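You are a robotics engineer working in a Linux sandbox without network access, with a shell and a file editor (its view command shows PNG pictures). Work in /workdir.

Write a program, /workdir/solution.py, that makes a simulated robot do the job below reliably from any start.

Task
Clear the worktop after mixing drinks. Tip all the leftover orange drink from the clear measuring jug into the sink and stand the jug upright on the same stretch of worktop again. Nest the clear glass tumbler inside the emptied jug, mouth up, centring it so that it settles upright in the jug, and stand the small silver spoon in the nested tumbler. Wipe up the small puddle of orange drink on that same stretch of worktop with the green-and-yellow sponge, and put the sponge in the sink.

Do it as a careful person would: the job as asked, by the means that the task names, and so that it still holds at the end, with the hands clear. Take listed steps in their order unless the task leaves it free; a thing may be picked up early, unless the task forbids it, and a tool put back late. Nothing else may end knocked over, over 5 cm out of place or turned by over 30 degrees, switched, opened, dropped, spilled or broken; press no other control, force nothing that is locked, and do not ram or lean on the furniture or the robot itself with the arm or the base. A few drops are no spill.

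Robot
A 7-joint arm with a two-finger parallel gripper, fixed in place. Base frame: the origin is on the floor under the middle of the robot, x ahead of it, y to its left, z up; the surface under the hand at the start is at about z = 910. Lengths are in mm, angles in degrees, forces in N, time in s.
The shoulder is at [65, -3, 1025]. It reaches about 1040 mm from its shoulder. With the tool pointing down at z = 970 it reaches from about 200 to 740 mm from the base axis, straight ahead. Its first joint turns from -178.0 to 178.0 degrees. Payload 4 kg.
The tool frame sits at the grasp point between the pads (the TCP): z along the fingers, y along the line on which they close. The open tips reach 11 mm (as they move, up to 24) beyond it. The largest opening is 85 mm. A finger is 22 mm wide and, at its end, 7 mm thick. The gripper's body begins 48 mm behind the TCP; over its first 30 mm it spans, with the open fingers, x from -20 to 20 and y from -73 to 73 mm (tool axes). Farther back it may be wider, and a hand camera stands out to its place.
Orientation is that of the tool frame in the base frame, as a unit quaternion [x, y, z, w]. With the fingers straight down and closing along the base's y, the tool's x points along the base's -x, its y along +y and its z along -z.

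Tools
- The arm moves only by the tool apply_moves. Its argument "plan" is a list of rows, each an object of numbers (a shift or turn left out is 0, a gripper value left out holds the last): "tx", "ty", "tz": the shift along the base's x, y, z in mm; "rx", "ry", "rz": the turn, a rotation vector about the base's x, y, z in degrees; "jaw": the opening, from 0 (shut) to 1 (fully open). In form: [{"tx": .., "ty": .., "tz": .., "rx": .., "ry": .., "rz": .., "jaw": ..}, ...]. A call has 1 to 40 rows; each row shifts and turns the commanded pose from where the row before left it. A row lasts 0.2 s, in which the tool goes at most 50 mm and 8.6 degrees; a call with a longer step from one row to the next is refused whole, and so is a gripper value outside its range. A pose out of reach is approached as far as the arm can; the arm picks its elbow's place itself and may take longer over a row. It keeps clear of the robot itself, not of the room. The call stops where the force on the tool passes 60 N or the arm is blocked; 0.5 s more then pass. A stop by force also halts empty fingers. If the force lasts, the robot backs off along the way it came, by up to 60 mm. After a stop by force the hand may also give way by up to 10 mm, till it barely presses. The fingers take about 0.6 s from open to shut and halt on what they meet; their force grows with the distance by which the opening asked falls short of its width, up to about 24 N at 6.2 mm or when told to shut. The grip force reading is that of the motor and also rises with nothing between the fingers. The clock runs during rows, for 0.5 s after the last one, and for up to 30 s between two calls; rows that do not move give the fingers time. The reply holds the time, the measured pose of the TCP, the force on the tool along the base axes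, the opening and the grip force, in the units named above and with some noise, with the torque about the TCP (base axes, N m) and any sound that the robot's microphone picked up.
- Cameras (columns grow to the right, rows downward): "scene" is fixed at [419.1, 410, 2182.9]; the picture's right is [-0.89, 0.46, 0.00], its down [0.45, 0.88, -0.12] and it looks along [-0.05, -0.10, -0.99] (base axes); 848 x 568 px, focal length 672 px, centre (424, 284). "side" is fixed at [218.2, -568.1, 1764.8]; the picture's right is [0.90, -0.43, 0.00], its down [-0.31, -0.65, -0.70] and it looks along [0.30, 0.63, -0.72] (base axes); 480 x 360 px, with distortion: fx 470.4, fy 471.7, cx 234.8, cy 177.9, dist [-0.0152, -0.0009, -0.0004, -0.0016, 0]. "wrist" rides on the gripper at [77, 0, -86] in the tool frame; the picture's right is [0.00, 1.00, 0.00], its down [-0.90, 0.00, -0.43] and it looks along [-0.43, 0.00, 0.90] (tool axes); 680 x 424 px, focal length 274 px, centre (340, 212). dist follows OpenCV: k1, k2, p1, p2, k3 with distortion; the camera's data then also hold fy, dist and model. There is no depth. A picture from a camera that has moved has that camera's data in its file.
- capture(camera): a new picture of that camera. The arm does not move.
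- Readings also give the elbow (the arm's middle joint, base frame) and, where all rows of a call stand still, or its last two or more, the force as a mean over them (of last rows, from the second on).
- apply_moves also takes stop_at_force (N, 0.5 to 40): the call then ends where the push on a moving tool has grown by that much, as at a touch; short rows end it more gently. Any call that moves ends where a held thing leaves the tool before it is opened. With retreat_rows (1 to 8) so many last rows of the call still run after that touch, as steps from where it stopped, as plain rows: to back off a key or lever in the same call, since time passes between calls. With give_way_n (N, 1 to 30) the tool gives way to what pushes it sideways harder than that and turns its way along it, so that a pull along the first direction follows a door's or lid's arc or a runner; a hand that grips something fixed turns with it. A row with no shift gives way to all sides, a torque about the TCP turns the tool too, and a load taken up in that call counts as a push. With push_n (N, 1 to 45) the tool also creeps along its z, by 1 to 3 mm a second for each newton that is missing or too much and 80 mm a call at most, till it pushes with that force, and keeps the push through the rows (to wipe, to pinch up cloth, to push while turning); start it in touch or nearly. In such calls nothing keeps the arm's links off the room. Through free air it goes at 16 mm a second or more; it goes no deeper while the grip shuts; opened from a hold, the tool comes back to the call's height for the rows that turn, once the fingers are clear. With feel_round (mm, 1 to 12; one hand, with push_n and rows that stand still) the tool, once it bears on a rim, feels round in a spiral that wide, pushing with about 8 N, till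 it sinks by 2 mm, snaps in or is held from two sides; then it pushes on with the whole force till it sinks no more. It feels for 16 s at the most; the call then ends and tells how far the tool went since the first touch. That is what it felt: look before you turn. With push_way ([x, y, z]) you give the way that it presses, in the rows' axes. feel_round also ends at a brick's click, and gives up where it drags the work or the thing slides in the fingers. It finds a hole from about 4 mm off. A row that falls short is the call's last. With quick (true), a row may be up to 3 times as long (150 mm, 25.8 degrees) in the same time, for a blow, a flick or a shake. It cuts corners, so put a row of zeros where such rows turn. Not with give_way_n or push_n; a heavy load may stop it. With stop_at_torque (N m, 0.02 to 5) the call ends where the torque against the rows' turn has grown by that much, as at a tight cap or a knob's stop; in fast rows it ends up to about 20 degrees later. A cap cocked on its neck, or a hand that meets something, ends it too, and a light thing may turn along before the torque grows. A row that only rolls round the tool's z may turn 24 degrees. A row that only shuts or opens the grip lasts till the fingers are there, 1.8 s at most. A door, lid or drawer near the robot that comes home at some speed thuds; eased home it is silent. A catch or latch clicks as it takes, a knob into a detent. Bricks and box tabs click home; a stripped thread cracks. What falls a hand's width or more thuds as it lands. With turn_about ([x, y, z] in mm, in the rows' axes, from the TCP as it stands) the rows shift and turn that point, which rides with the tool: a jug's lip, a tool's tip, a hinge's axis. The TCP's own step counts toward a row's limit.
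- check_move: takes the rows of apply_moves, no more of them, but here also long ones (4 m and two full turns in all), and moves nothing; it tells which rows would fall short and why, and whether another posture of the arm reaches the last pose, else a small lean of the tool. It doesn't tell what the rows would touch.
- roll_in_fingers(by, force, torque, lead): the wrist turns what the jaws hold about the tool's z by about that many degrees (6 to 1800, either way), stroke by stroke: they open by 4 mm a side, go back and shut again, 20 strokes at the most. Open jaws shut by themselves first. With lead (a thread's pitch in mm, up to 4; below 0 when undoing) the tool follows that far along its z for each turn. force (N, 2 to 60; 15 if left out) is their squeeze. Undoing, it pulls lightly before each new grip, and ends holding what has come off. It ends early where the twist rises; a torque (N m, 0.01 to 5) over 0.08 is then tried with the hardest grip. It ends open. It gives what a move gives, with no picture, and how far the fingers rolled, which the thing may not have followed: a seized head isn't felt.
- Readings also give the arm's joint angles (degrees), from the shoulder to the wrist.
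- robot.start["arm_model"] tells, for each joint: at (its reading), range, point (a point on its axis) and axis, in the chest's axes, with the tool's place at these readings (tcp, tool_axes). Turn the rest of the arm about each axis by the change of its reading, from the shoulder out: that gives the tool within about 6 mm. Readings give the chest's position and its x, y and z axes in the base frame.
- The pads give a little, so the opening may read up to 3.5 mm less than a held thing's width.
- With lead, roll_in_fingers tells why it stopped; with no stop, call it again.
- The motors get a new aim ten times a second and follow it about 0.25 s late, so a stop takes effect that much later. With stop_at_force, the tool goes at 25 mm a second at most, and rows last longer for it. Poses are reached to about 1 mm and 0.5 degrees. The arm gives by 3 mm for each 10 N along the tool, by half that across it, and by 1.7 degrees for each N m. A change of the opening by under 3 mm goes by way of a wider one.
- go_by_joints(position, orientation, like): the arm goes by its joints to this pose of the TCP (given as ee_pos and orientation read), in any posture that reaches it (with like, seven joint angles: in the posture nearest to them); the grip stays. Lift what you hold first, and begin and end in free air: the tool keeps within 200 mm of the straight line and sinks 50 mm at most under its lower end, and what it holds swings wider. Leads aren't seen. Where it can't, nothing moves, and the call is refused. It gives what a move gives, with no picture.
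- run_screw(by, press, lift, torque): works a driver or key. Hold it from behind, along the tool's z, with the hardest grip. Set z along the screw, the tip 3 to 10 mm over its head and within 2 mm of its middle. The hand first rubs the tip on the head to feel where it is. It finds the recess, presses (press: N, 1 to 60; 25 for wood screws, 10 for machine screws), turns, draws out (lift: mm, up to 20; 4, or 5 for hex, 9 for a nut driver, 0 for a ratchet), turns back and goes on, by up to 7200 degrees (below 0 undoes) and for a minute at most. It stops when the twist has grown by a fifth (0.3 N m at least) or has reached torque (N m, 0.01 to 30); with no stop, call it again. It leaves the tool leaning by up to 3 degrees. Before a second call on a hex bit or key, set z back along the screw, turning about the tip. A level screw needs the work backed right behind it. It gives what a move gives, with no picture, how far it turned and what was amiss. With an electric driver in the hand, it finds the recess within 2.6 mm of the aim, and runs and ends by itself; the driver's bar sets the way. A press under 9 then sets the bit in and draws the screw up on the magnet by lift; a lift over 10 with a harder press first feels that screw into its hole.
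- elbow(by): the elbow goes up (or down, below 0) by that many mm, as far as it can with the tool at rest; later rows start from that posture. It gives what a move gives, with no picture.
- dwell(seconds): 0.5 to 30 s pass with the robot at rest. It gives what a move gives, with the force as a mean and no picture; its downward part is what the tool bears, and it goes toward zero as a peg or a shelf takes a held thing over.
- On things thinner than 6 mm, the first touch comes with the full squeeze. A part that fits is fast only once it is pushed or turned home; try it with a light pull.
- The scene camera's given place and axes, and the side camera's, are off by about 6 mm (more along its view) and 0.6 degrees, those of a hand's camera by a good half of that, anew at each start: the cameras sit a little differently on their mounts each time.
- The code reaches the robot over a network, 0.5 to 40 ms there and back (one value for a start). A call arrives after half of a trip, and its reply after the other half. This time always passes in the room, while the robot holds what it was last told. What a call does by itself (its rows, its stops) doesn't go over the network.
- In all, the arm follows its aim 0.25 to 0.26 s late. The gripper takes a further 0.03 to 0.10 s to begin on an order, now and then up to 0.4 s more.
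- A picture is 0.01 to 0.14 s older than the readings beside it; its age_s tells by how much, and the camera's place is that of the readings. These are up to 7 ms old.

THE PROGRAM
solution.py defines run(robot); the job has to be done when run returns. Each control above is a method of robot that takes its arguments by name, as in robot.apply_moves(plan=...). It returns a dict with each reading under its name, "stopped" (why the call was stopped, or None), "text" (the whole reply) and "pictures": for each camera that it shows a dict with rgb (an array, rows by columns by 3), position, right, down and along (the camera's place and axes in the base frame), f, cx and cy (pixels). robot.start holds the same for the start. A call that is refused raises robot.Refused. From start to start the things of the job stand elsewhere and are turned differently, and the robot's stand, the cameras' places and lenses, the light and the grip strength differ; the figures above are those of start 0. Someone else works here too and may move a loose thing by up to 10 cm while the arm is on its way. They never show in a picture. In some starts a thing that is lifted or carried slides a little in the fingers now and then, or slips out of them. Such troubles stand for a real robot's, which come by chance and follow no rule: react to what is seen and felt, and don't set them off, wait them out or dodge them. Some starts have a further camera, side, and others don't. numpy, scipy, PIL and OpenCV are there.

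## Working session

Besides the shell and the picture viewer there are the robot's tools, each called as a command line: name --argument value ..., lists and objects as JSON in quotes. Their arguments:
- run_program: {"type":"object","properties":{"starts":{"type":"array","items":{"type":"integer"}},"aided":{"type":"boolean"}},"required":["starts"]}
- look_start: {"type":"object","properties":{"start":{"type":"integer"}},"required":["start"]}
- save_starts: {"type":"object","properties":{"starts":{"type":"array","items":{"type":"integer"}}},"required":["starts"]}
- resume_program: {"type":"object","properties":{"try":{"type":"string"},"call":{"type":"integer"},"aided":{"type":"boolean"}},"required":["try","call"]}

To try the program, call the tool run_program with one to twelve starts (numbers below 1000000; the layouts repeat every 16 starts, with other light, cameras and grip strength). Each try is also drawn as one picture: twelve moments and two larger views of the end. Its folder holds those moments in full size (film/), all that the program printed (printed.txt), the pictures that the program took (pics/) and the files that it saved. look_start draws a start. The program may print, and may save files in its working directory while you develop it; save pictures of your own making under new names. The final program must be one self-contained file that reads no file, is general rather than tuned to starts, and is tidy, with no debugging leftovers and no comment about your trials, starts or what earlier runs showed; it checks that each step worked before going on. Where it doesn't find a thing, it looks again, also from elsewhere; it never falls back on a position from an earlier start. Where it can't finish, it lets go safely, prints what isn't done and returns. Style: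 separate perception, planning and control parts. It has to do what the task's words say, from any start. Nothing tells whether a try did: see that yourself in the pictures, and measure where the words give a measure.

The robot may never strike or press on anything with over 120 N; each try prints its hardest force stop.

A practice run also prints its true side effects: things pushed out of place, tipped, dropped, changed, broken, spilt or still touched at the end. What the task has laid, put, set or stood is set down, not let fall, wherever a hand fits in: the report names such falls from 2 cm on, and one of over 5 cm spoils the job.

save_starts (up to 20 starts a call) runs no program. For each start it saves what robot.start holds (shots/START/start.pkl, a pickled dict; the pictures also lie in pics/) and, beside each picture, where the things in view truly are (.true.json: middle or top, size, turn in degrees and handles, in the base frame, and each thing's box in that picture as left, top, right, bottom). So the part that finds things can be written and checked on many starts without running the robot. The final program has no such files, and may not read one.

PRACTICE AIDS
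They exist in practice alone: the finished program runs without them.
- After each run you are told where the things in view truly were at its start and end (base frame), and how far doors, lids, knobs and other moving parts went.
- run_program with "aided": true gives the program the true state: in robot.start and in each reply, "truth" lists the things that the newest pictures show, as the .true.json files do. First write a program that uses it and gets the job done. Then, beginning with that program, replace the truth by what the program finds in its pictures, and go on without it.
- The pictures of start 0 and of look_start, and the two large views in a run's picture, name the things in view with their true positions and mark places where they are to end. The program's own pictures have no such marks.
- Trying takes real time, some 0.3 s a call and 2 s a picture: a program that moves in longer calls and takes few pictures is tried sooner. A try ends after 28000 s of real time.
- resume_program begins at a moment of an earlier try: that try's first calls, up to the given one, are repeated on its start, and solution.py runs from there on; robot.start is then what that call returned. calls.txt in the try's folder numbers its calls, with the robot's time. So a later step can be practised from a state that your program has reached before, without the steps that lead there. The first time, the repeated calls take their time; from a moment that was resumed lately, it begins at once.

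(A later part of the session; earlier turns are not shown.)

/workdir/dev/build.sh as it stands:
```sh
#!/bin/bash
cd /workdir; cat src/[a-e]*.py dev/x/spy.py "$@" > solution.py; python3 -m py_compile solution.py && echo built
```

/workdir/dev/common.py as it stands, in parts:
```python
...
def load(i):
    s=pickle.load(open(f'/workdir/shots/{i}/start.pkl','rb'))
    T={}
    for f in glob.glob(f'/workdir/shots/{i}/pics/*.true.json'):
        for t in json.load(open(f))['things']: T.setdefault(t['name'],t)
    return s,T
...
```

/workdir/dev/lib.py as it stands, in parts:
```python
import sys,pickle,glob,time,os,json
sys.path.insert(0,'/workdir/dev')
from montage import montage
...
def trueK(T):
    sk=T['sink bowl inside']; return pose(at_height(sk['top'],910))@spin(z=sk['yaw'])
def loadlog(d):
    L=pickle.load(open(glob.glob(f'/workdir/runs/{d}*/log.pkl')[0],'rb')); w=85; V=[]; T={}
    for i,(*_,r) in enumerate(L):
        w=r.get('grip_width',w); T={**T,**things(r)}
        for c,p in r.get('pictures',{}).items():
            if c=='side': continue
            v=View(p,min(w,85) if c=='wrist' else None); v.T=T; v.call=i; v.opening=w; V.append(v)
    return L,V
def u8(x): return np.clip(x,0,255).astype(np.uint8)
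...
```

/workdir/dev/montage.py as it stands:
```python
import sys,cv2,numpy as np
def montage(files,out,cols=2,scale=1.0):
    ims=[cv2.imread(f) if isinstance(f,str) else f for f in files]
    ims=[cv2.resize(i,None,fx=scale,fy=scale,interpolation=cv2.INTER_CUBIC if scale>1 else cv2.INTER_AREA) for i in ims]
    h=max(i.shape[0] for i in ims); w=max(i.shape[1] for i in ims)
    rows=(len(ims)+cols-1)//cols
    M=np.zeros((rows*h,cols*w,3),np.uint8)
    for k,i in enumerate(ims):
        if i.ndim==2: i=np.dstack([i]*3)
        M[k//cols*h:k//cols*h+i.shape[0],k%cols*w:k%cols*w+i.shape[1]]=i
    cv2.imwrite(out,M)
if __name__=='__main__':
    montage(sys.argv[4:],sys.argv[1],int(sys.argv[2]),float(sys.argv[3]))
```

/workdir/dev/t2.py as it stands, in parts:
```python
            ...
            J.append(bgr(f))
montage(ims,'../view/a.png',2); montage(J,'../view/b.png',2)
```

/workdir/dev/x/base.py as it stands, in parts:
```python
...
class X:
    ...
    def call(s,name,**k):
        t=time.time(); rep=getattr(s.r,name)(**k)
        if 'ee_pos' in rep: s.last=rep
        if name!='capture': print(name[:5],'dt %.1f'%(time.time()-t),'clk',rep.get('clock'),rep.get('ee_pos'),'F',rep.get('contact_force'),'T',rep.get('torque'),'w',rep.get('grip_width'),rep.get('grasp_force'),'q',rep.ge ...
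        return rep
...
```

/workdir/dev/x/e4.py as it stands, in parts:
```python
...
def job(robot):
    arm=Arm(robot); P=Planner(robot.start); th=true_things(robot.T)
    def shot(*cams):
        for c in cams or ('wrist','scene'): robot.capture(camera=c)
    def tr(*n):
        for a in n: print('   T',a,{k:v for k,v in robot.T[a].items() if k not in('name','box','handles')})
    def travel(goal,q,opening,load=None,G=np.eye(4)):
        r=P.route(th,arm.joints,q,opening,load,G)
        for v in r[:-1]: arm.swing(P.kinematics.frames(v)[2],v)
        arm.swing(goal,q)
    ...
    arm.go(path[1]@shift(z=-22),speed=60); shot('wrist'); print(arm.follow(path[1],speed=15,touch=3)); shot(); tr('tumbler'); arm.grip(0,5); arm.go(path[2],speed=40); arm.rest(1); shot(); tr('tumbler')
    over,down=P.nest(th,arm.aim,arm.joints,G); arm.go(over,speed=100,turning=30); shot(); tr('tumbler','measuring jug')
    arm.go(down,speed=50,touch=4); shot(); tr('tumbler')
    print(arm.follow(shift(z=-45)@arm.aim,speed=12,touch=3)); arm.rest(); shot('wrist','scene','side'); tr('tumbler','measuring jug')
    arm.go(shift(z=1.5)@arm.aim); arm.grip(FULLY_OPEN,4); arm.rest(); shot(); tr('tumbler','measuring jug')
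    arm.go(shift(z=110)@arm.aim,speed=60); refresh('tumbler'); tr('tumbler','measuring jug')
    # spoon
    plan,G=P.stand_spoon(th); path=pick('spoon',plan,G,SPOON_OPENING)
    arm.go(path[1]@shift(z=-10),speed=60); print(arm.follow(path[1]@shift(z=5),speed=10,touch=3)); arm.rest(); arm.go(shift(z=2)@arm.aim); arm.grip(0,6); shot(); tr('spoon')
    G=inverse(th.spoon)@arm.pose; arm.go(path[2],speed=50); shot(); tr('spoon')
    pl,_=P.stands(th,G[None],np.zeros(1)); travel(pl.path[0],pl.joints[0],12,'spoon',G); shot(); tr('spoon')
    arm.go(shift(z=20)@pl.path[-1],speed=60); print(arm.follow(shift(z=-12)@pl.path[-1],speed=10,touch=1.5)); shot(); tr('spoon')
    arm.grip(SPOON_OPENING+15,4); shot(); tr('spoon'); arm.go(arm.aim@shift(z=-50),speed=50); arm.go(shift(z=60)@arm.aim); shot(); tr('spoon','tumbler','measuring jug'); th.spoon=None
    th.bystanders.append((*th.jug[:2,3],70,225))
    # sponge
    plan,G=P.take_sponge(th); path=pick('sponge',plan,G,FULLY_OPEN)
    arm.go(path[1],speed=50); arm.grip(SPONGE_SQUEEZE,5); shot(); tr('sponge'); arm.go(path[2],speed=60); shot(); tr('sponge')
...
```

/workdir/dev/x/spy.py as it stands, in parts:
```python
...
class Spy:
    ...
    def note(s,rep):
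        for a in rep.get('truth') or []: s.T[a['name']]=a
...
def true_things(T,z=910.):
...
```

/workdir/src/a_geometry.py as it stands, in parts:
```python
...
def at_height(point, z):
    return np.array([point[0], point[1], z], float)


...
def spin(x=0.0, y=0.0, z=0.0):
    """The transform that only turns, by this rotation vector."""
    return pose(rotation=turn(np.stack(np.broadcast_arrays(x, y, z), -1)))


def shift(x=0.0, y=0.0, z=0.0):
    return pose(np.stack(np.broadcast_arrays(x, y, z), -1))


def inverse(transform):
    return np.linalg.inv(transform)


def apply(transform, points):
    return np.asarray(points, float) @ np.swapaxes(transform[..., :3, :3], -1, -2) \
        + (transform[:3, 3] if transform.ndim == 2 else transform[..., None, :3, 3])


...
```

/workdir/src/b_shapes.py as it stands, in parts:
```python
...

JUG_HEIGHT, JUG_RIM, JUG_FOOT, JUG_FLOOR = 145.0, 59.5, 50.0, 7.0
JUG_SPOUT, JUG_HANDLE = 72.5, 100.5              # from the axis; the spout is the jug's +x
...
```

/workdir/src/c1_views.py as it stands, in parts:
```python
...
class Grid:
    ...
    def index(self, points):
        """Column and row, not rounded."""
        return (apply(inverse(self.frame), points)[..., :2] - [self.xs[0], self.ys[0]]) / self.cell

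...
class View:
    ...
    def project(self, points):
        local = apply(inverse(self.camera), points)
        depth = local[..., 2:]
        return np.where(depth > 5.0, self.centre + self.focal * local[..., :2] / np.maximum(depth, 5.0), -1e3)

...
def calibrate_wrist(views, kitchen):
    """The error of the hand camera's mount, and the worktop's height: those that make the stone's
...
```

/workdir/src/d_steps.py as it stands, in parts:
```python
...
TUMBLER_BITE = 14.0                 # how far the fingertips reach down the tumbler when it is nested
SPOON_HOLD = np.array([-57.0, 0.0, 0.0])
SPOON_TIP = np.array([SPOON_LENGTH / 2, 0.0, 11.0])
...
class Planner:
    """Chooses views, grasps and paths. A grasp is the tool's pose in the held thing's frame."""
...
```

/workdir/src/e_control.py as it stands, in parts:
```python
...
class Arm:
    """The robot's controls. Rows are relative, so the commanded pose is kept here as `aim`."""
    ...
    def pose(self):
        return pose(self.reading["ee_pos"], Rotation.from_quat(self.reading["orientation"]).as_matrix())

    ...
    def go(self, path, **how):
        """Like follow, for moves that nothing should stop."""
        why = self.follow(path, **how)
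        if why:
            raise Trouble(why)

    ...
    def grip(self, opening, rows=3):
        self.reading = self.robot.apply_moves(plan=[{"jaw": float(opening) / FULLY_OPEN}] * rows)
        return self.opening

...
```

```bash
cd /workdir/runs/005*; grep -v capture printed.txt | cut -c1-230 | head -120; ls pics | head -5
```

```text
1 apply 2.2 [362.6, -282.8, 1246.1] F [0.3, 0.6, 0.0] [-0.03, 0.01, 0.0] w 34.3 0.0 q [-46, 18, -4, 48, 1, 114, -138] 
2 go_by 9.4 [628.7, -390.8, 1091.8] F [0.4, 0.3, 0.3] [-0.01, 0.02, -0.01] w 34.3 0.1 q [-35, 32, -2, 63, 2, 55, -10] 
   moved jug [0. 0. 0.] 0.0
5 apply 10.7 [628.7, -390.7, 1091.5] F [-0.2, 0.2, 0.0] [-0.05, 0.0, 0.0] w 34.3 0.1 q [-35, 32, -2, 63, 2, 55, -10] 
6 apply 13.4 [639.3, -397.2, 1048.2] F [-0.2, 0.2, -0.5] [0.03, -0.03, 0.02] w 34.3 0.1 q [-35, 34, -1, 66, 2, 49, -10] 
7 dwell 14.9 [639.3, -397.2, 1048.5] F [0.4, -0.6, 0.4] [-0.02, -0.03, 0.02] w 34.3 0.1 q [-35, 34, -1, 66, 2, 49, -10] 
8 apply 16.9 [639.2, -397.2, 1048.4] F [1.1, -0.6, -0.2] [-0.06, 0.06, 0.01] w 6.0 27.8 q [-35, 34, -1, 66, 2, 49, -10] 
9 apply 18.4 [637.9, -397.8, 1067.8] F [0.6, 1.1, -3.0] [-0.1, 0.08, 0.01] w 6.0 28.0 q [-35, 34, -1, 64, 2, 52, -10] 
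10 dwell 19.9 [638.0, -397.7, 1067.9] F [0.1, -0.1, -2.4] [-0.11, 0.12, 0.02] w 6.0 27.7 q [-35, 34, -1, 64, 2, 52, -10] 
11 apply 22.7 [638.0, -397.5, 1174.0] F [0.0, 0.1, -2.3] [-0.1, 0.05, -0.01] w 6.0 27.2 q [-34, 35, 0, 42, 1, 73, -9] 
12 dwell 25.2 [638.1, -397.6, 1173.5] F [-0.3, 0.7, -2.8] [-0.11, 0.05, 0.0] w 6.0 27.5 q [-34, 35, 0, 42, 1, 72, -9] 
   T measuring jug {'centre': [665.0, -359.0, 1108.0], 'size': [173.0, 120.0, 145.0], 'yaw': -177.0, 'tilt': 1, 'foot_top_z': [1034.0, 1181.0]}
15 apply 31.1 [647.4, 61.4, 1173.6] F [0.3, 0.9, -1.7] [-0.02, -0.14, 0.0] w 6.0 27.5 q [-17, 45, -33, 27, -7, 106, 68] 
16 dwell 33.6 [646.9, 61.3, 1173.9] F [-0.2, 0.2, -2.7] [0.0, -0.11, 0.0] w 6.0 27.4 q [-17, 45, -33, 27, -7, 106, 68] 
   T measuring jug {'centre': [600.0, 65.0, 1108.0], 'size': [173.0, 120.0, 145.0], 'yaw': -57.0, 'tilt': 1, 'foot_top_z': [1034.0, 1183.0]}
19 apply 35.3 [645.6, 63.1, 1158.2] F [-0.1, -0.3, -4.4] [0.04, -0.13, 0.02] w 6.0 27.7 q [-15, 35, -30, 44, 0, 91, 72] 
20 apply 36.9 [640.2, 72.0, 1144.3] F [-0.6, -0.4, -2.9] [0.05, -0.07, 0.02] w 6.0 27.5 q [-10, 27, -27, 60, 10, 77, 69] 
21 apply 38.4 [631.6, 86.3, 1123.7] F [-0.6, -1.1, -2.4] [0.12, -0.03, 0.02] w 6.0 27.2 q [0, 21, -23, 74, 24, 65, 58] 
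22 apply 40.0 [619.7, 104.5, 1099.5] F [0.1, -0.2, -2.7] [0.15, -0.02, 0.01] w 6.0 27.3 q [13, 19, -18, 87, 44, 59, 39] 
23 dwell 42.5 [619.2, 104.2, 1098.8] F [0.8, -0.5, -1.8] [0.13, -0.03, 0.0] w 6.0 27.7 q [13, 19, -18, 87, 44, 58, 39] 
   T measuring jug {'centre': [610.0, 49.0, 1040.0], 'size': [173.0, 120.0, 145.0], 'yaw': -58.0, 'tilt': 58, 'foot_top_z': [928.0, 1152.0]}
26 apply 44.1 [605.2, 126.9, 1079.4] F [0.4, -0.3, -1.7] [0.18, 0.02, -0.02] w 6.0 27.8 q [27, 22, -14, 96, 65, 63, 18] 
27 dwell 46.6 [604.7, 126.4, 1079.3] F [-0.5, -0.2, -2.4] [0.16, 0.01, 0.02] w 6.0 27.5 q [27, 22, -14, 96, 65, 63, 18] 
   T measuring jug {'centre': [603.0, 60.0, 1033.0], 'size': [173.0, 120.0, 145.0], 'yaw': -58.0, 'tilt': 73, 'foot_top_z': [929.0, 1137.0]}
30 apply 48.3 [589.3, 151.3, 1085.3] F [-0.1, 0.1, -1.9] [0.15, -0.01, -0.02] w 6.0 27.3 q [38, 27, -12, 100, 77, 75, 6] 
31 dwell 50.8 [589.3, 151.1, 1085.5] F [0.4, -0.1, -2.7] [0.13, 0.01, 0.0] w 6.0 27.1 q [38, 27, -12, 100, 77, 75, 6] 
   T measuring jug {'centre': [593.0, 77.0, 1055.0], 'size': [173.0, 120.0, 145.0], 'yaw': -66.0, 'tilt': 88, 'foot_top_z': [965.0, 1144.0]}
34 apply 52.4 [572.4, 176.5, 1084.6] F [0.1, 0.5, -1.6] [0.11, 0.04, -0.02] w 6.0 27.0 q [47, 35, -8, 102, 84, 88, -2] 
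35 dwell 55.0 [572.5, 176.4, 1084.6] F [0.1, -0.1, -2.4] [0.12, 0.02, -0.03] w 6.0 27.4 q [47, 35, -8, 102, 84, 88, -2] 
   T measuring jug {'centre': [579.0, 97.0, 1071.0], 'size': [173.0, 120.0, 145.0], 'yaw': 126.0, 'tilt': 102, 'foot_top_z': [970.0, 1172.0]}
38 apply 56.6 [557.6, 200.1, 1075.5] F [0.4, -0.3, -1.0] [0.17, 0.04, -0.03] w 6.0 27.2 q [54, 45, -4, 102, 89, 98, -8] 
39 dwell 59.1 [557.5, 200.4, 1075.6] F [-1.5, -0.6, -2.3] [0.12, 0.01, -0.02] w 6.0 27.2 q [54, 45, -4, 102, 89, 98, -8] 
   T measuring jug {'centre': [565.0, 120.0, 1080.0], 'size': [173.0, 120.0, 145.0], 'yaw': 124.0, 'tilt': 117, 'foot_top_z': [969.0, 1191.0]}
42 apply 65.2 [647.5, 61.9, 1173.6] F [-0.7, 1.0, -0.6] [-0.02, -0.12, 0.01] w 6.0 26.9 q [-17, 44, -30, 28, -9, 106, 69] 
43 dwell 67.7 [647.4, 62.0, 1173.5] F [-1.0, 0.7, -1.6] [0.02, -0.07, -0.02] w 6.0 27.5 q [-17, 44, -30, 28, -9, 106, 69] 
   T measuring jug {'centre': [600.0, 66.0, 1108.0], 'size': [173.0, 120.0, 145.0], 'yaw': -57.0, 'tilt': 1, 'foot_top_z': [1034.0, 1182.0]}
46 apply 75.0 [359.4, -399.6, 1064.0] F [0.2, 0.0, -2.3] [-0.09, 0.0, -0.01] w 6.0 27.3 q [-80, 19, -13, 89, -27, 65, 74] 
   T measuring jug {'centre': [356.0, -353.0, 999.0], 'size': [173.0, 120.0, 145.0], 'yaw': -138.0, 'tilt': 1, 'foot_top_z': [925.0, 1072.0]}
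49 apply 77.1 [360.2, -400.2, 1048.4] F [0.0, 0.1, 0.1] [-0.11, -0.02, -0.02] w 6.0 26.9 q [-80, 20, -13, 90, -27, 62, 75] stopped in row 8: the force on the tool changed by as much as was asked; the commanded pose now lies on the
stopped in row 8: the force on the tool changed by as much as was asked; the commanded pose now lies on the row's line, as far along as the tool got
50 dwell 78.1 [360.2, -400.1, 1048.4] F [-0.5, -0.5, -0.3] [-0.07, 0.0, 0.02] w 6.0 27.3 q [-80, 20, -13, 90, -27, 62, 75] 
51 apply 79.7 [360.0, -399.7, 1048.2] F [0.2, -0.9, -0.2] [0.0, -0.02, -0.03] w 34.1 0.1 q [-80, 20, -13, 91, -27, 62, 75] 
52 apply 81.4 [336.8, -401.1, 1087.3] F [-0.2, 0.4, -0.9] [-0.02, -0.02, -0.01] w 34.1 0.1 q [-83, 17, -12, 86, -27, 70, 75] 
53 apply 82.8 [337.1, -401.3, 1126.2] F [0.2, -0.6, -0.3] [-0.03, 0.0, 0.02] w 34.1 0.0 q [-82, 16, -12, 80, -26, 76, 72] 
   moved jug [0.6 0.2 0. ] -0.8402293819088982
   T measuring jug {'centre': [357.0, -352.0, 982.0], 'size': [173.0, 120.0, 145.0], 'yaw': -139.0, 'tilt': 0, 'foot_top_z': [910.0, 1055.0]}
56 apply 84.5 [337.1, -401.4, 1126.0] F [-0.1, 0.0, 0.1] [0.03, 0.01, 0.04] w 85.2 0.0 q [-82, 16, -12, 80, -27, 76, 72] 
57 go_by 90.4 [606.2, -153.1, 1132.0] F [-0.4, -0.3, 0.4] [-0.03, 0.01, 0.01] w 85.2 0.1 q [-15, 39, 3, 34, -2, 107, -31] 
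58 go_by 91.9 [605.3, -152.6, 1061.2] F [-0.1, 0.5, -1.0] [0.0, 0.02, -0.01] w 85.2 0.1 q [-14, 37, 2, 52, -1, 92, -31] 
   moved tumbler [0. 0. 0.] 0.0
61 apply 93.2 [605.4, -152.8, 1061.2] F [-0.3, 0.2, -0.1] [-0.04, 0.02, 0.01] w 85.2 0.0 q [-15, 37, 2, 52, -1, 92, -31] 
62 apply 94.9 [605.6, -152.7, 1023.3] F [-0.8, -0.5, 0.0] [0.03, 0.0, -0.02] w 85.2 0.0 q [-16, 37, 0, 58, 0, 85, -32] 
64 apply 97.5 [605.9, -153.3, 1001.1] F [-0.5, 0.7, -0.1] [0.0, 0.0, 0.0] w 85.2 0.0 q [-16, 38, 0, 61, 0, 81, -32] 
None
   T tumbler {'centre': [606.0, -153.0, 956.0], 'size': [80.0, 78.0, 92.0], 'yaw': -58.0, 'tilt': 0, 'foot_top_z': [910.0, 1002.0]}
67 apply 99.3 [605.6, -153.4, 1001.5] F [-0.4, 0.1, 1.1] [0.01, -0.02, -0.01] w 79.4 27.8 q [-16, 38, 0, 61, 0, 81, -32] 
68 apply 100.9 [600.2, -152.4, 1021.2] F [-1.6, -0.3, -2.2] [0.0, -0.01, 0.02] w 79.4 27.6 q [-16, 36, 0, 60, 0, 84, -32] 
69 dwell 102.4 [600.2, -152.4, 1021.1] F [-0.2, 0.7, -2.8] [-0.01, -0.01, 0.03] w 79.4 28.0 q [-16, 36, 0, 60, 0, 84, -32] 
   T tumbler {'centre': [600.0, -152.0, 976.0], 'size': [80.0, 78.0, 92.0], 'yaw': -58.0, 'tilt': 0, 'foot_top_z': [930.0, 1022.0]}
72 apply 108.8 [368.0, -343.2, 1167.8] F [-0.4, -0.7, -3.4] [0.03, -0.01, 0.0] w 79.4 27.8 q [-44, 21, 8, 58, -3, 101, 1] 
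   T tumbler {'centre': [368.0, -343.0, 1122.0], 'size': [80.0, 78.0, 92.0], 'yaw': -59.0, 'tilt': 0, 'foot_top_z': [1076.0, 1168.0]}
   T measuring jug {'centre': [357.0, -352.0, 982.0], 'size': [173.0, 120.0, 145.0], 'yaw': -139.0, 'tilt': 0, 'foot_top_z': [910.0, 1055.0]}
75 apply 114.8 [367.4, -342.9, 1042.7] F [0.4, 0.0, -2.6] [0.0, 0.01, 0.01] w 79.4 27.7 q [-43, 21, 7, 81, -3, 78, 2] 
   T tumbler {'centre': [367.0, -343.0, 997.0], 'size': [80.0, 78.0, 92.0], 'yaw': -59.0, 'tilt': 0, 'foot_top_z': [951.0, 1043.0]}
78 apply 116.9 [367.4, -343.1, 1029.7] F [-1.0, -0.1, -2.4] [-0.02, 0.03, 0.0] w 79.4 27.4 q [-43, 22, 7, 82, -3, 76, 2] stopped in row 7: the force on the tool changed by as much as was asked; the commanded pose now lies on the r
stopped in row 7: the force on the tool changed by as much as was asked; the commanded pose now lies on the row's line, as far along as the tool got
79 dwell 118.0 [367.5, -343.2, 1029.8] F [0.3, -0.7, -2.4] [-0.04, -0.01, -0.02] w 79.4 27.6 q [-43, 22, 7, 82, -3, 76, 2] 
   T tumbler {'centre': [367.0, -343.0, 984.0], 'size': [80.0, 78.0, 92.0], 'yaw': -59.0, 'tilt': 0, 'foot_top_z': [938.0, 1030.0]}
   T measuring jug {'centre': [357.0, -352.0, 982.0], 'size': [173.0, 120.0, 145.0], 'yaw': -139.0, 'tilt': 0, 'foot_top_z': [910.0, 1055.0]}
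83 apply 119.2 [367.4, -343.3, 1031.4] F [-0.1, 0.2, -2.6] [0.02, 0.02, 0.02] w 79.4 27.6 q [-43, 22, 7, 82, -3, 76, 2] 
84 apply 120.8 [367.6, -343.2, 1031.5] F [0.3, -0.2, 0.6] [-0.01, 0.05, -0.02] w 84.9 0.0 q [-43, 22, 7, 82, -3, 76, 2] 
85 dwell 121.8 [367.5, -343.2, 1031.5] F [0.6, -0.3, 0.8] [-0.02, -0.01, 0.03] w 84.9 0.1 q [-43, 22, 7, 82, -3, 76, 2] 
   T tumbler {'centre': [367.0, -343.0, 960.0], 'size': [80.0, 78.0, 92.0], 'yaw': -59.0, 'tilt': 0, 'foot_top_z': [914.0, 1006.0]}
   T measuring jug {'centre': [355.0, -354.0, 982.0], 'size': [173.0, 120.0, 145.0], 'yaw': -139.0, 'tilt': 0, 'foot_top_z': [910.0, 1055.0]}
88 apply 124.8 [366.9, -342.6, 1140.6] F [-0.3, 0.4, -0.8] [0.02, 0.02, -0.02] w 84.9 0.1 q [-43, 20, 8, 64, -3, 96, 1] 
   moved tumbler [-239. -190.    0.] -1.0
   T tumbler {'centre': [367.0, -343.0, 960.0], 'size': [80.0, 78.0, 92.0], 'yaw': -59.0, 'tilt': 0, 'foot_top_z': [914.0, 1006.0]}
   T measuring jug {'centre': [355.0, -354.0, 982.0], 'size': [173.0, 120.0, 145.0], 'yaw': -139.0, 'tilt': 0, 'foot_top_z': [910.0, 1055.0]}
91 apply 126.9 [366.9, -342.6, 1140.4] F [0.1, 0.2, -1.0] [0.01, -0.02, 0.03] w 30.5 0.2 q [-43, 20, 8, 64, -3, 96, 1] 
92 go_by 131.0 [475.3, -453.9, 1065.0] F [0.5, -0.1, -0.6] [-0.04, 0.0, -0.02] w 30.5 0.0 q [-52, 54, 2, 18, -10, 113, -64] 
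93 go_by 132.6 [474.5, -454.0, 994.8] F [0.6, 0.0, 0.2] [-0.05, -0.01, -0.03] w 30.5 0.0 q [-52, 50, 2, 38, -10, 96, -61] 
   moved spoon [0. 0. 0.] 0.0
96 apply 133.9 [474.6, -454.1, 995.0] F [0.7, -0.1, -0.9] [-0.03, 0.02, 0.01] w 30.5 0.1 q [-52, 50, 2, 38, -10, 96, -61] 
97 apply 135.8 [476.7, -450.1, 944.7] F [0.0, 0.6, -0.4] [-0.03, -0.01, -0.05] w 30.5 0.2 q [-51, 51, 2, 47, -10, 87, -60] 
98 apply 138.1 [477.0, -449.4, 935.0] F [-1.1, 0.0, 0.3] [-0.03, 0.01, 0.01] w 30.6 0.2 q [-51, 51, 2, 48, -10, 86, -60] stopped in row 8: the force on the tool changed by as much as was asked; the commanded pose now lies on the r
stopped in row 8: the force on the tool changed by as much as was asked; the commanded pose now lies on the row's line, as far along as the tool got
99 dwell 139.1 [477.0, -449.5, 935.0] F [-0.3, 0.0, 0.2] [0.0, 0.03, 0.0] w 30.4 0.2 q [-51, 51, 2, 48, -10, 86, -60] 
100 apply 140.2 [477.1, -449.4, 937.0] F [0.9, -0.1, 0.5] [0.01, -0.04, 0.03] w 30.4 0.1 q [-51, 51, 2, 48, -10, 86, -60] 
101 apply 142.4 [477.0, -449.4, 938.0] F [0.7, 0.1, 3.1] [-0.01, -0.01, 0.01] w 0.1 18.1 q [-51, 51, 2, 48, -10, 86, -60] 
   T spoon {'centre': [500.0, -393.0, 919.0], 'size': [189.0, 39.0, 18.0], 'yaw': 67.0, 'tilt': 2, 'foot_top_z': [909.0, 928.0]}
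104 apply 143.5 [475.1, -447.7, 945.0] F [0.6, -0.7, 1.1] [-0.01, 0.04, 0.04] w 0.1 22.3 q [-51, 50, 2, 48, -10, 87, -60] stopped in row 3: the held thing left the tool; the commanded pose is now the measured one
Traceback (most recent call last):
  File "solution.py", line 976, in run
    try: job(robot)
         ~~~^^^^^^^
  File "solution.py", line 1016, in job
    G=inverse(th.spoon)@arm.pose; arm.go(path[2],speed=50); shot(); tr('spoon')
                                  ~~~~~~^^^^^^^^^^^^^^^^^^
  File "solution.py", line 928, in go
    raise Trouble(why)
<run_path>.Trouble: stopped in row 3: the held thing left the tool; the commanded pose is now the measured one
000_scene.json
000_scene.png
000_side.json
000_side.png
000_wrist.json
```

View /workdir/runs/005_start12/film.png

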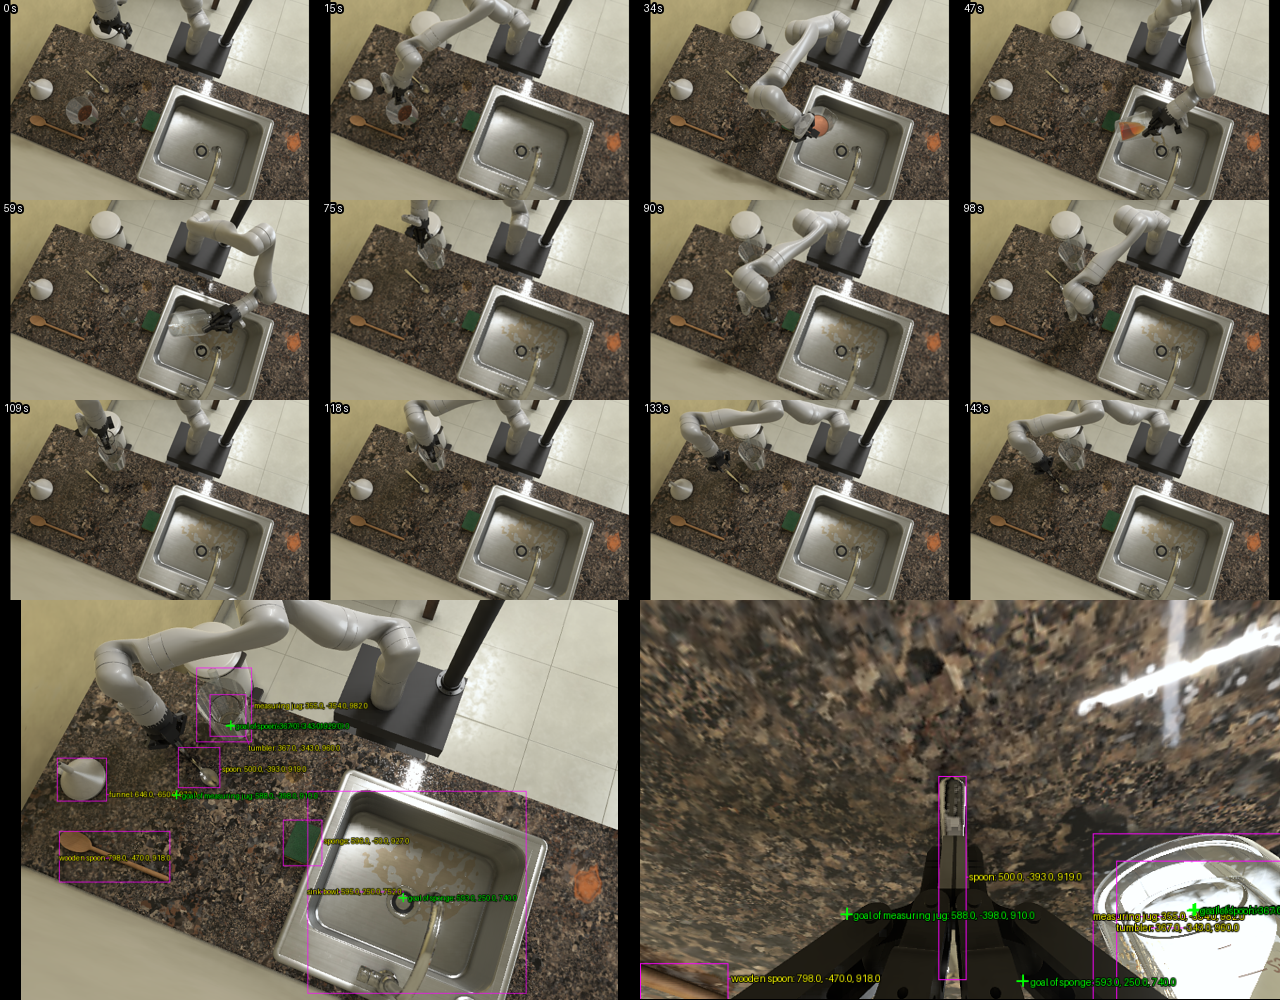

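```bash
cd /workdir/runs/005*; ls pics | grep png | tr '\n' ' '; cat > /workdir/dev/pics.py <<'E'
import sys,pickle,glob,cv2,numpy as np
sys.path.insert(0,'/workdir/dev')
from montage import montage
# usage: pics.py run out cols scale call...
L=pickle.load(open(glob.glob(f'/workdir/runs/{sys.argv[1]}*/log.pkl')[0],'rb')); ims=[]
for c in sys.argv[5:]:
    c,*box=c.split(':')
    for n,p in L[int(c)][2]['pictures'].items():
        im=np.ascontiguousarray(np.asarray(p['rgb'],np.uint8)[...,::-1])
        if box: x,y,w,h=map(int,box[0].split(',')); im=cv2.resize(im[y:y+h,x:x+w],(680,int(680*h/w)),interpolation=cv2.INTER_CUBIC)
        cv2.putText(im,c,(5,20),0,0.7,(0,255,255),2); ims.append(im)
montage(ims,'/workdir/view/'+sys.argv[2]+'.png',int(sys.argv[3]),float(sys.argv[4]))
E
cd /workdir; python3 dev/pics.py 005 a 2 1 94 102 73 76 80 86 89 63;  python3 dev/pics.py 005 b 3 0.8 13 17 24 28 32 36 40 44 47
```

```text
000_scene.png 000_side.png 000_wrist.png 004_wrist.png 005_scene.png 016_wrist.png 017_scene.png 021_wrist.png 022_scene.png 029_wrist.png 030_scene.png 033_wrist.png 034_scene.png 037_wrist.png 038_scene.png 041_wrist.png 042_scene.png 045_wrist.png 046_scene.png 050_wrist.png 051_scene.png 054_wrist.png 055_scene.png 062_wrist.png 063_scene.png 068_wrist.png 069_scene.png 072_wrist.png 075_wrist.png 076_scene.png 080_wrist.png 081_scene.png 084_wrist.png 085_scene.png 088_wrist.png 089_scene.png 092_wrist.png 093_scene.png 094_side.png 098_wrist.png 099_scene.png 101_wrist.png 102_scene.png 107_wrist.png 108_scene.png 116_wrist.png 117_scene.png 
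```

View /workdir/view/a.png

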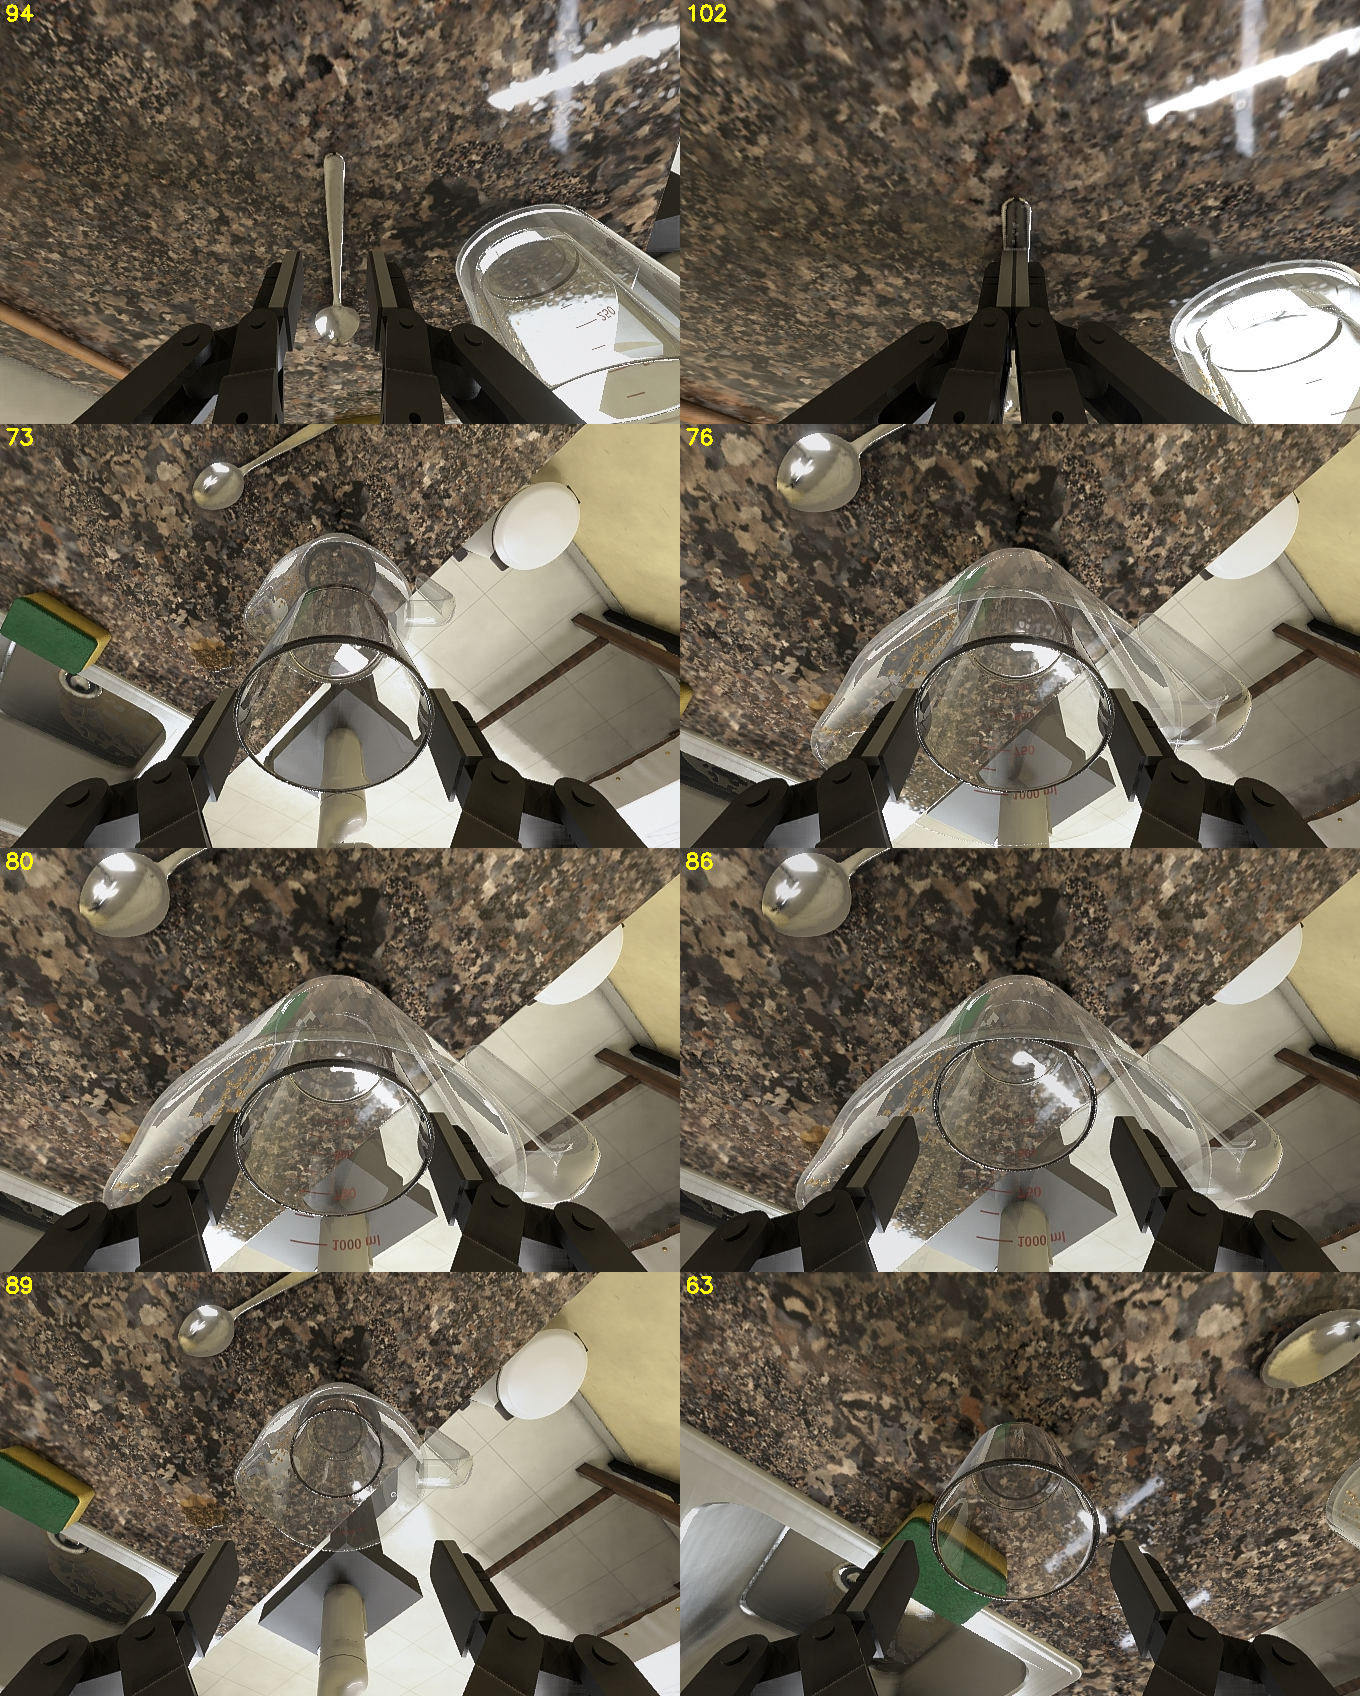

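View /workdir/view/b.png

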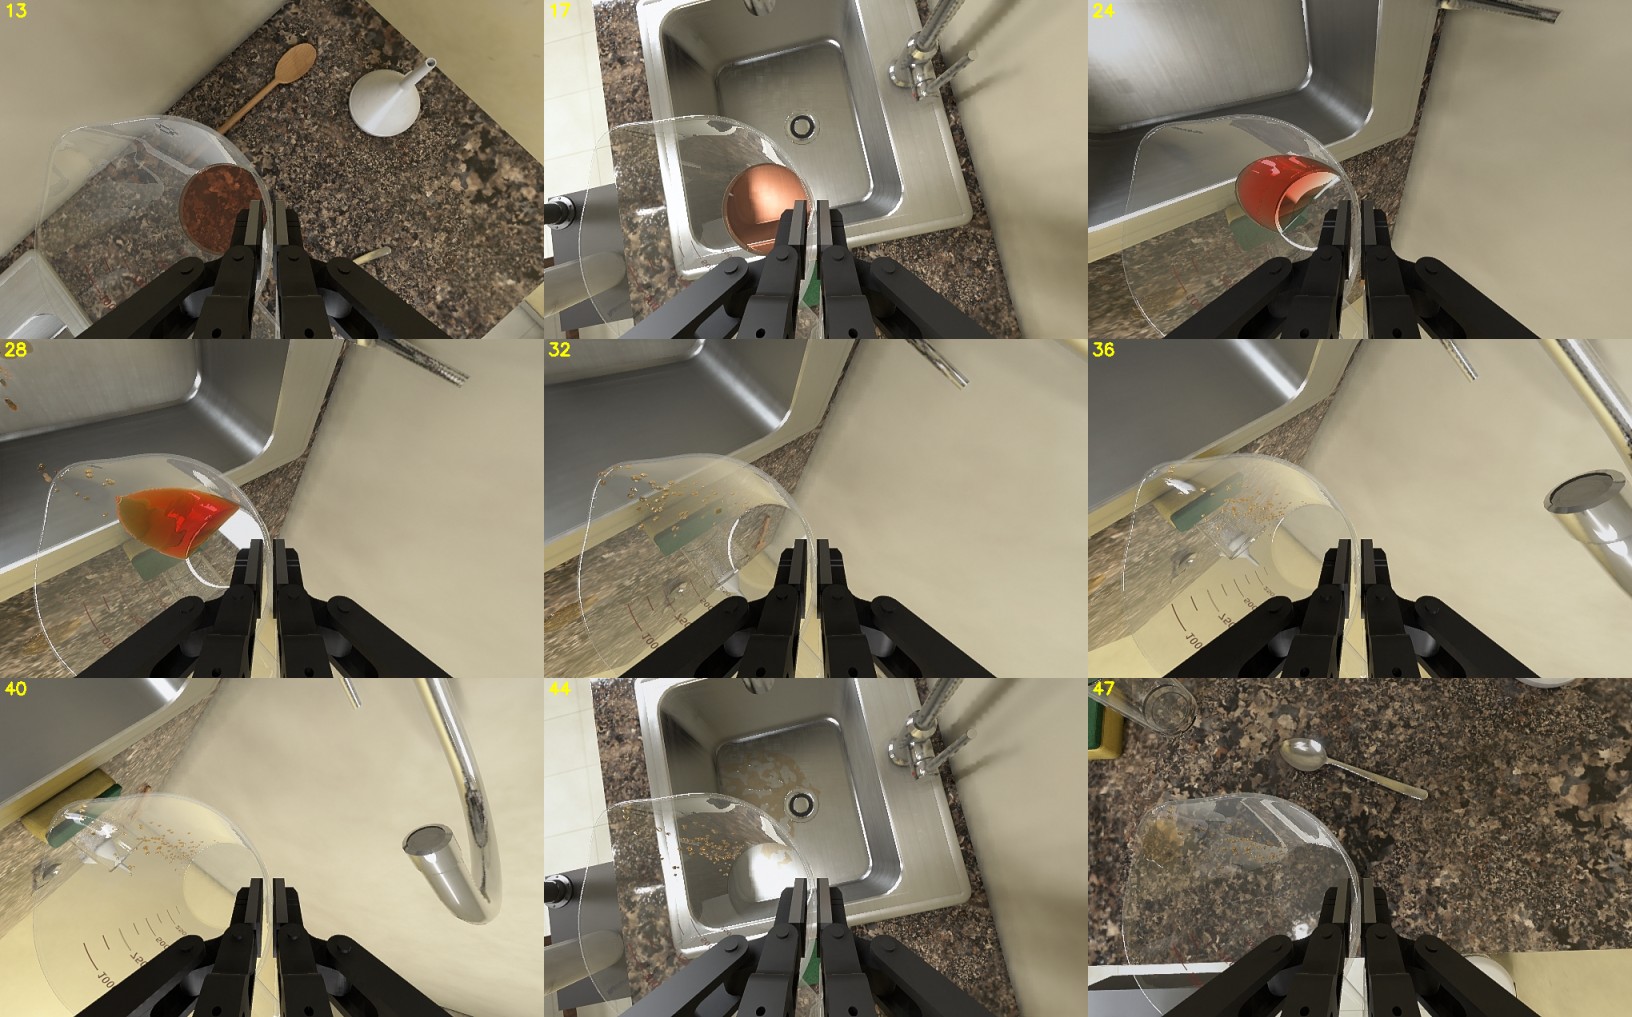

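```bash
cd /workdir/dev; cat > t4.py <<'E'
from lib import *
ims=[]
L,V=loadlog('004'); K=trueK(V[0].T); W=[v for v in V if v.on_wrist]
fix,z=calibrate_wrist(W[1:8],K)
for v in W: v.fix=fix
sp=V[0].T['spoon']; F=pose(at_height(sp['centre'],910))@spin(z=sp['yaw'])
for k in (8,5,6,7):
    v=W[k]; c=apply(inverse(F),v.place); print(k,c)
    xs,zs=np.meshgrid(np.arange(-105,105,.15),np.arange(30,-10,-.15))
    px=v.project(apply(F,np.stack([xs,0*xs,zs],-1))).astype(np.float32)
    f=u8(cv2.remap(v.rgb,px,None,cv2.INTER_CUBIC)*1.2)[...,::-1].copy()
    for zz in range(0,21,5): 
        for x in range(0,1400,16): cv2.line(f,(x,int((30-zz)/.15)),(x+2,int((30-zz)/.15)),(0,255,255) if zz else (0,0,255),1)
    for x in range(-100,101,20): cv2.line(f,(int((x+105)/.15),0),(int((x+105)/.15),14),(255,0,0),2)
    cv2.putText(f,str(c.round()),(5,40),0,0.6,(0,255,255),1); ims.append(f)
montage(ims,'../view/a.png',1)
E
python3 t4.py; cd ..; python3 dev/pics.py 005 b 2 1 32:20,120,340,212 36:20,120,340,212 40:20,120,340,212 44:20,120,340,212
```

```text
   # wrist [-1.5 -0.7  6.4 -0.1  0.1 -0.2  0.3] 513 0.14
8 [ -0.9 -27.7 207.4]
5 [-13.3 166.5 394.9]
6 [112.8 100.7 393.8]
7 [  4.7 -51.3 393.9]
```

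View /workdir/view/a.png

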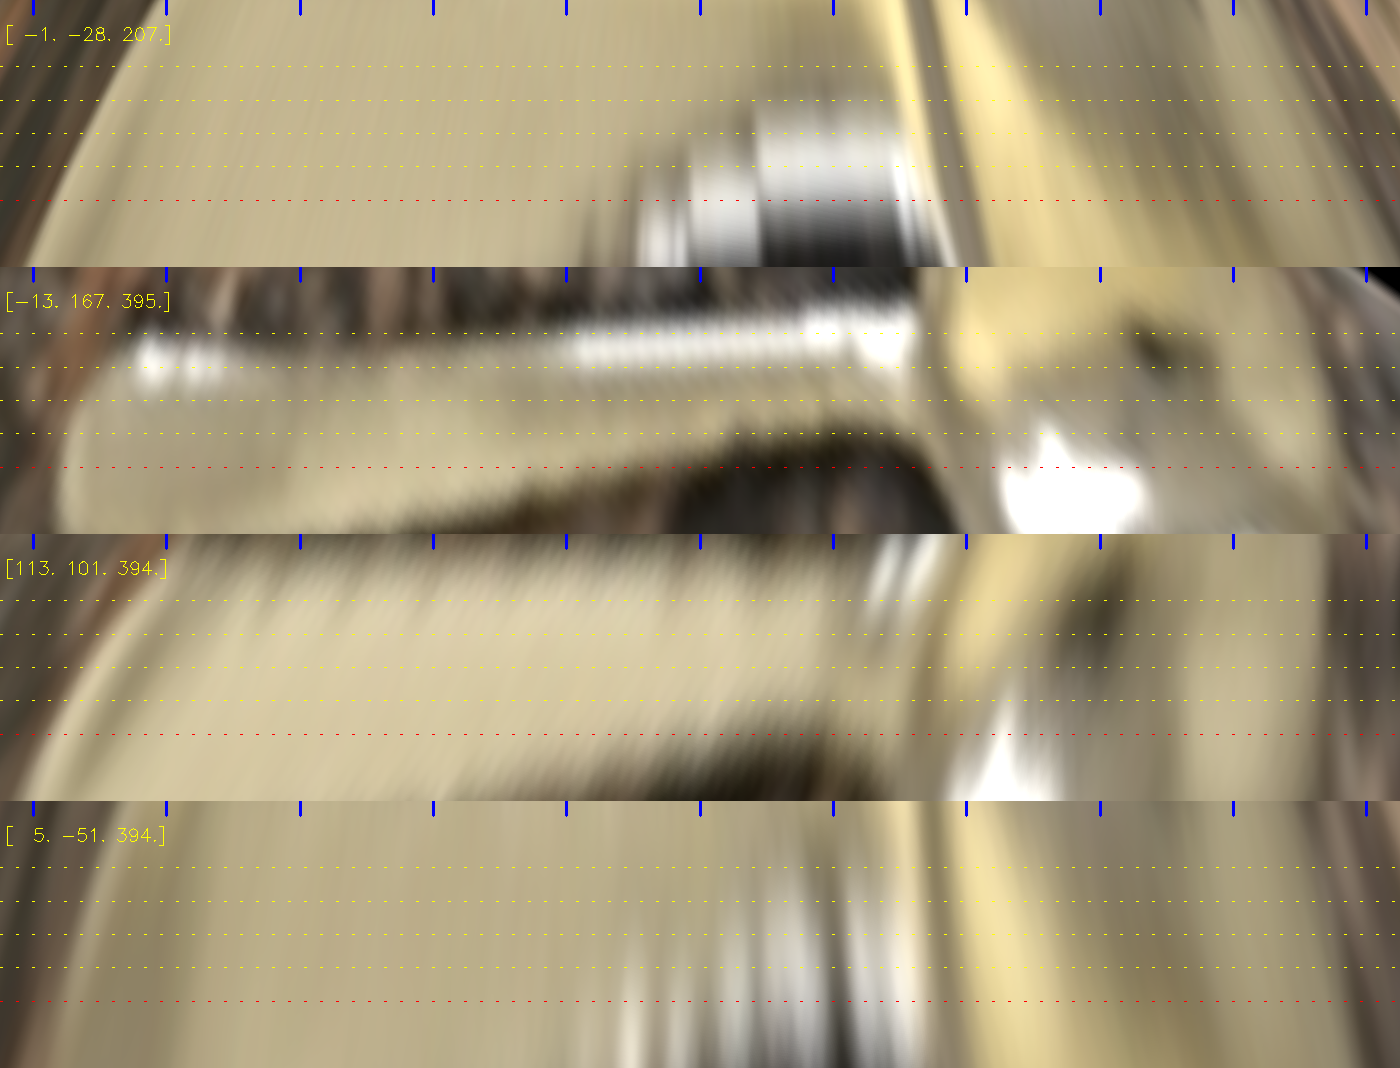

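View /workdir/view/b.png

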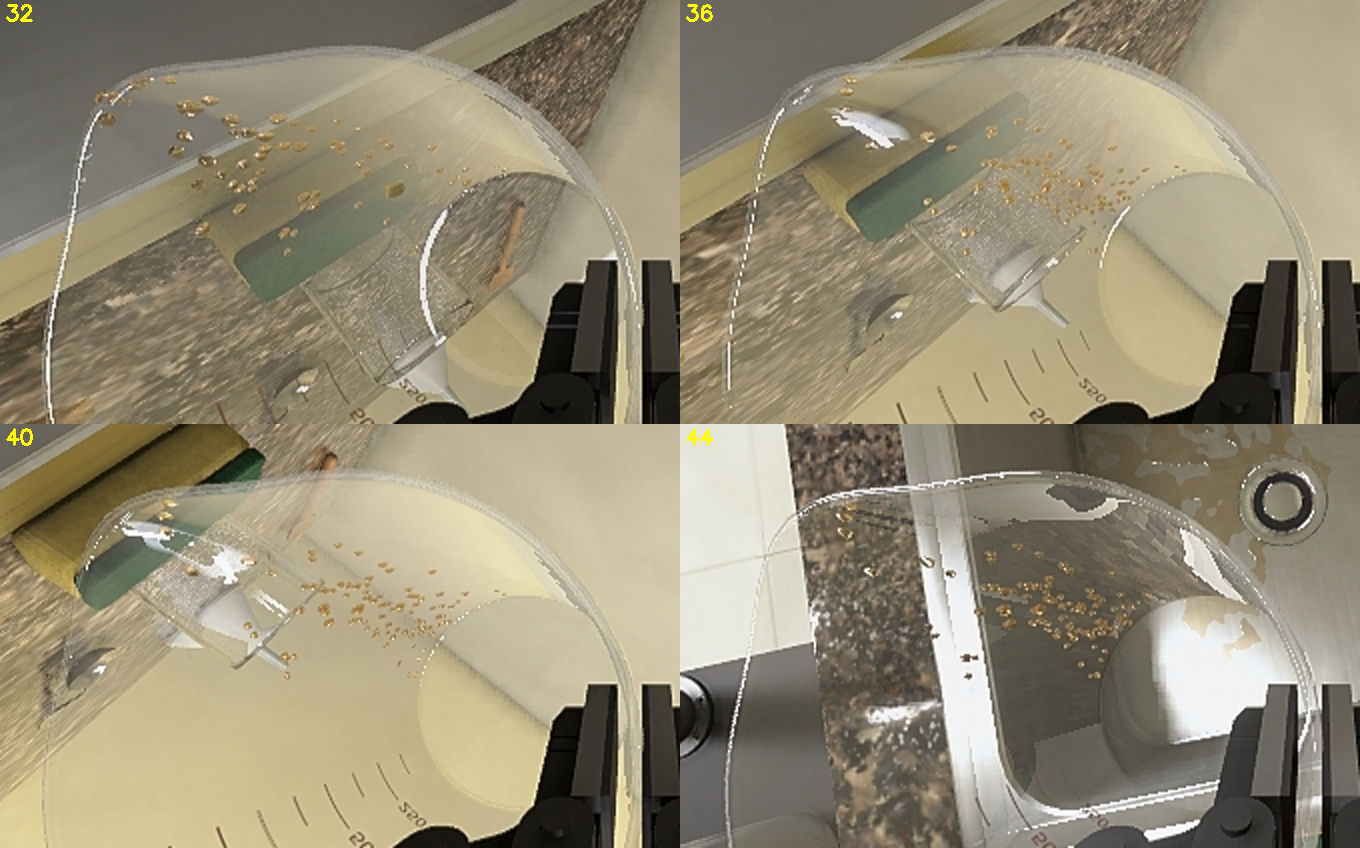

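```bash
cd /workdir; sed -n '85,96p' runs/005*/calls.txt | cut -c1-200; python3 - <<'E'
import re
s=open('/workdir/dev/x/e4.py').read()
a=s.index('    # jug'); b=s.index('    # spoon')
s=s[:a]+s[b:]
s=s.replace("arm=Arm(robot); P=Planner(robot.start); th=true_things(robot.T)","S0=pickle.load(open(__import__('glob').glob('/workdir/runs/005*/log.pkl')[0],'rb'))[0][2]; robot.note(S0); robot.capture(camera='scene'); arm=Arm(robot); P=Planner(S0); th=true_things(robot.T)")
s=s.replace("arm.go(shift(z=2)@arm.aim); arm.grip(0,6)","arm.grip(0,6)")
open('/workdir/dev/x/e5.py','w').write(s)
E
sed -i 's/SPOON_HOLD = np.array(\[-57.0/SPOON_HOLD = np.array([-42.0/' src/d_steps.py; sed -i 's/JUG_HEIGHT, JUG_RIM, JUG_FOOT, JUG_FLOOR = 145.0, 59.5, 50.0, 7.0/JUG_HEIGHT, JUG_RIM, JUG_FOOT, JUG_FLOOR = 145.0, 59.5, 50.0, 4.0/' src/b_shapes.py; dev/build.sh dev/x/e5.py
```

```text
85 121.8 s dwell
86 121.8 s capture
87 121.9 s capture
88 124.8 s apply_moves
89 124.9 s capture
90 124.9 s capture
91 126.9 s apply_moves
92 131.0 s go_by_joints
93 132.6 s go_by_joints
94 132.7 s capture
95 132.7 s capture
96 133.9 s apply_moves
built
```

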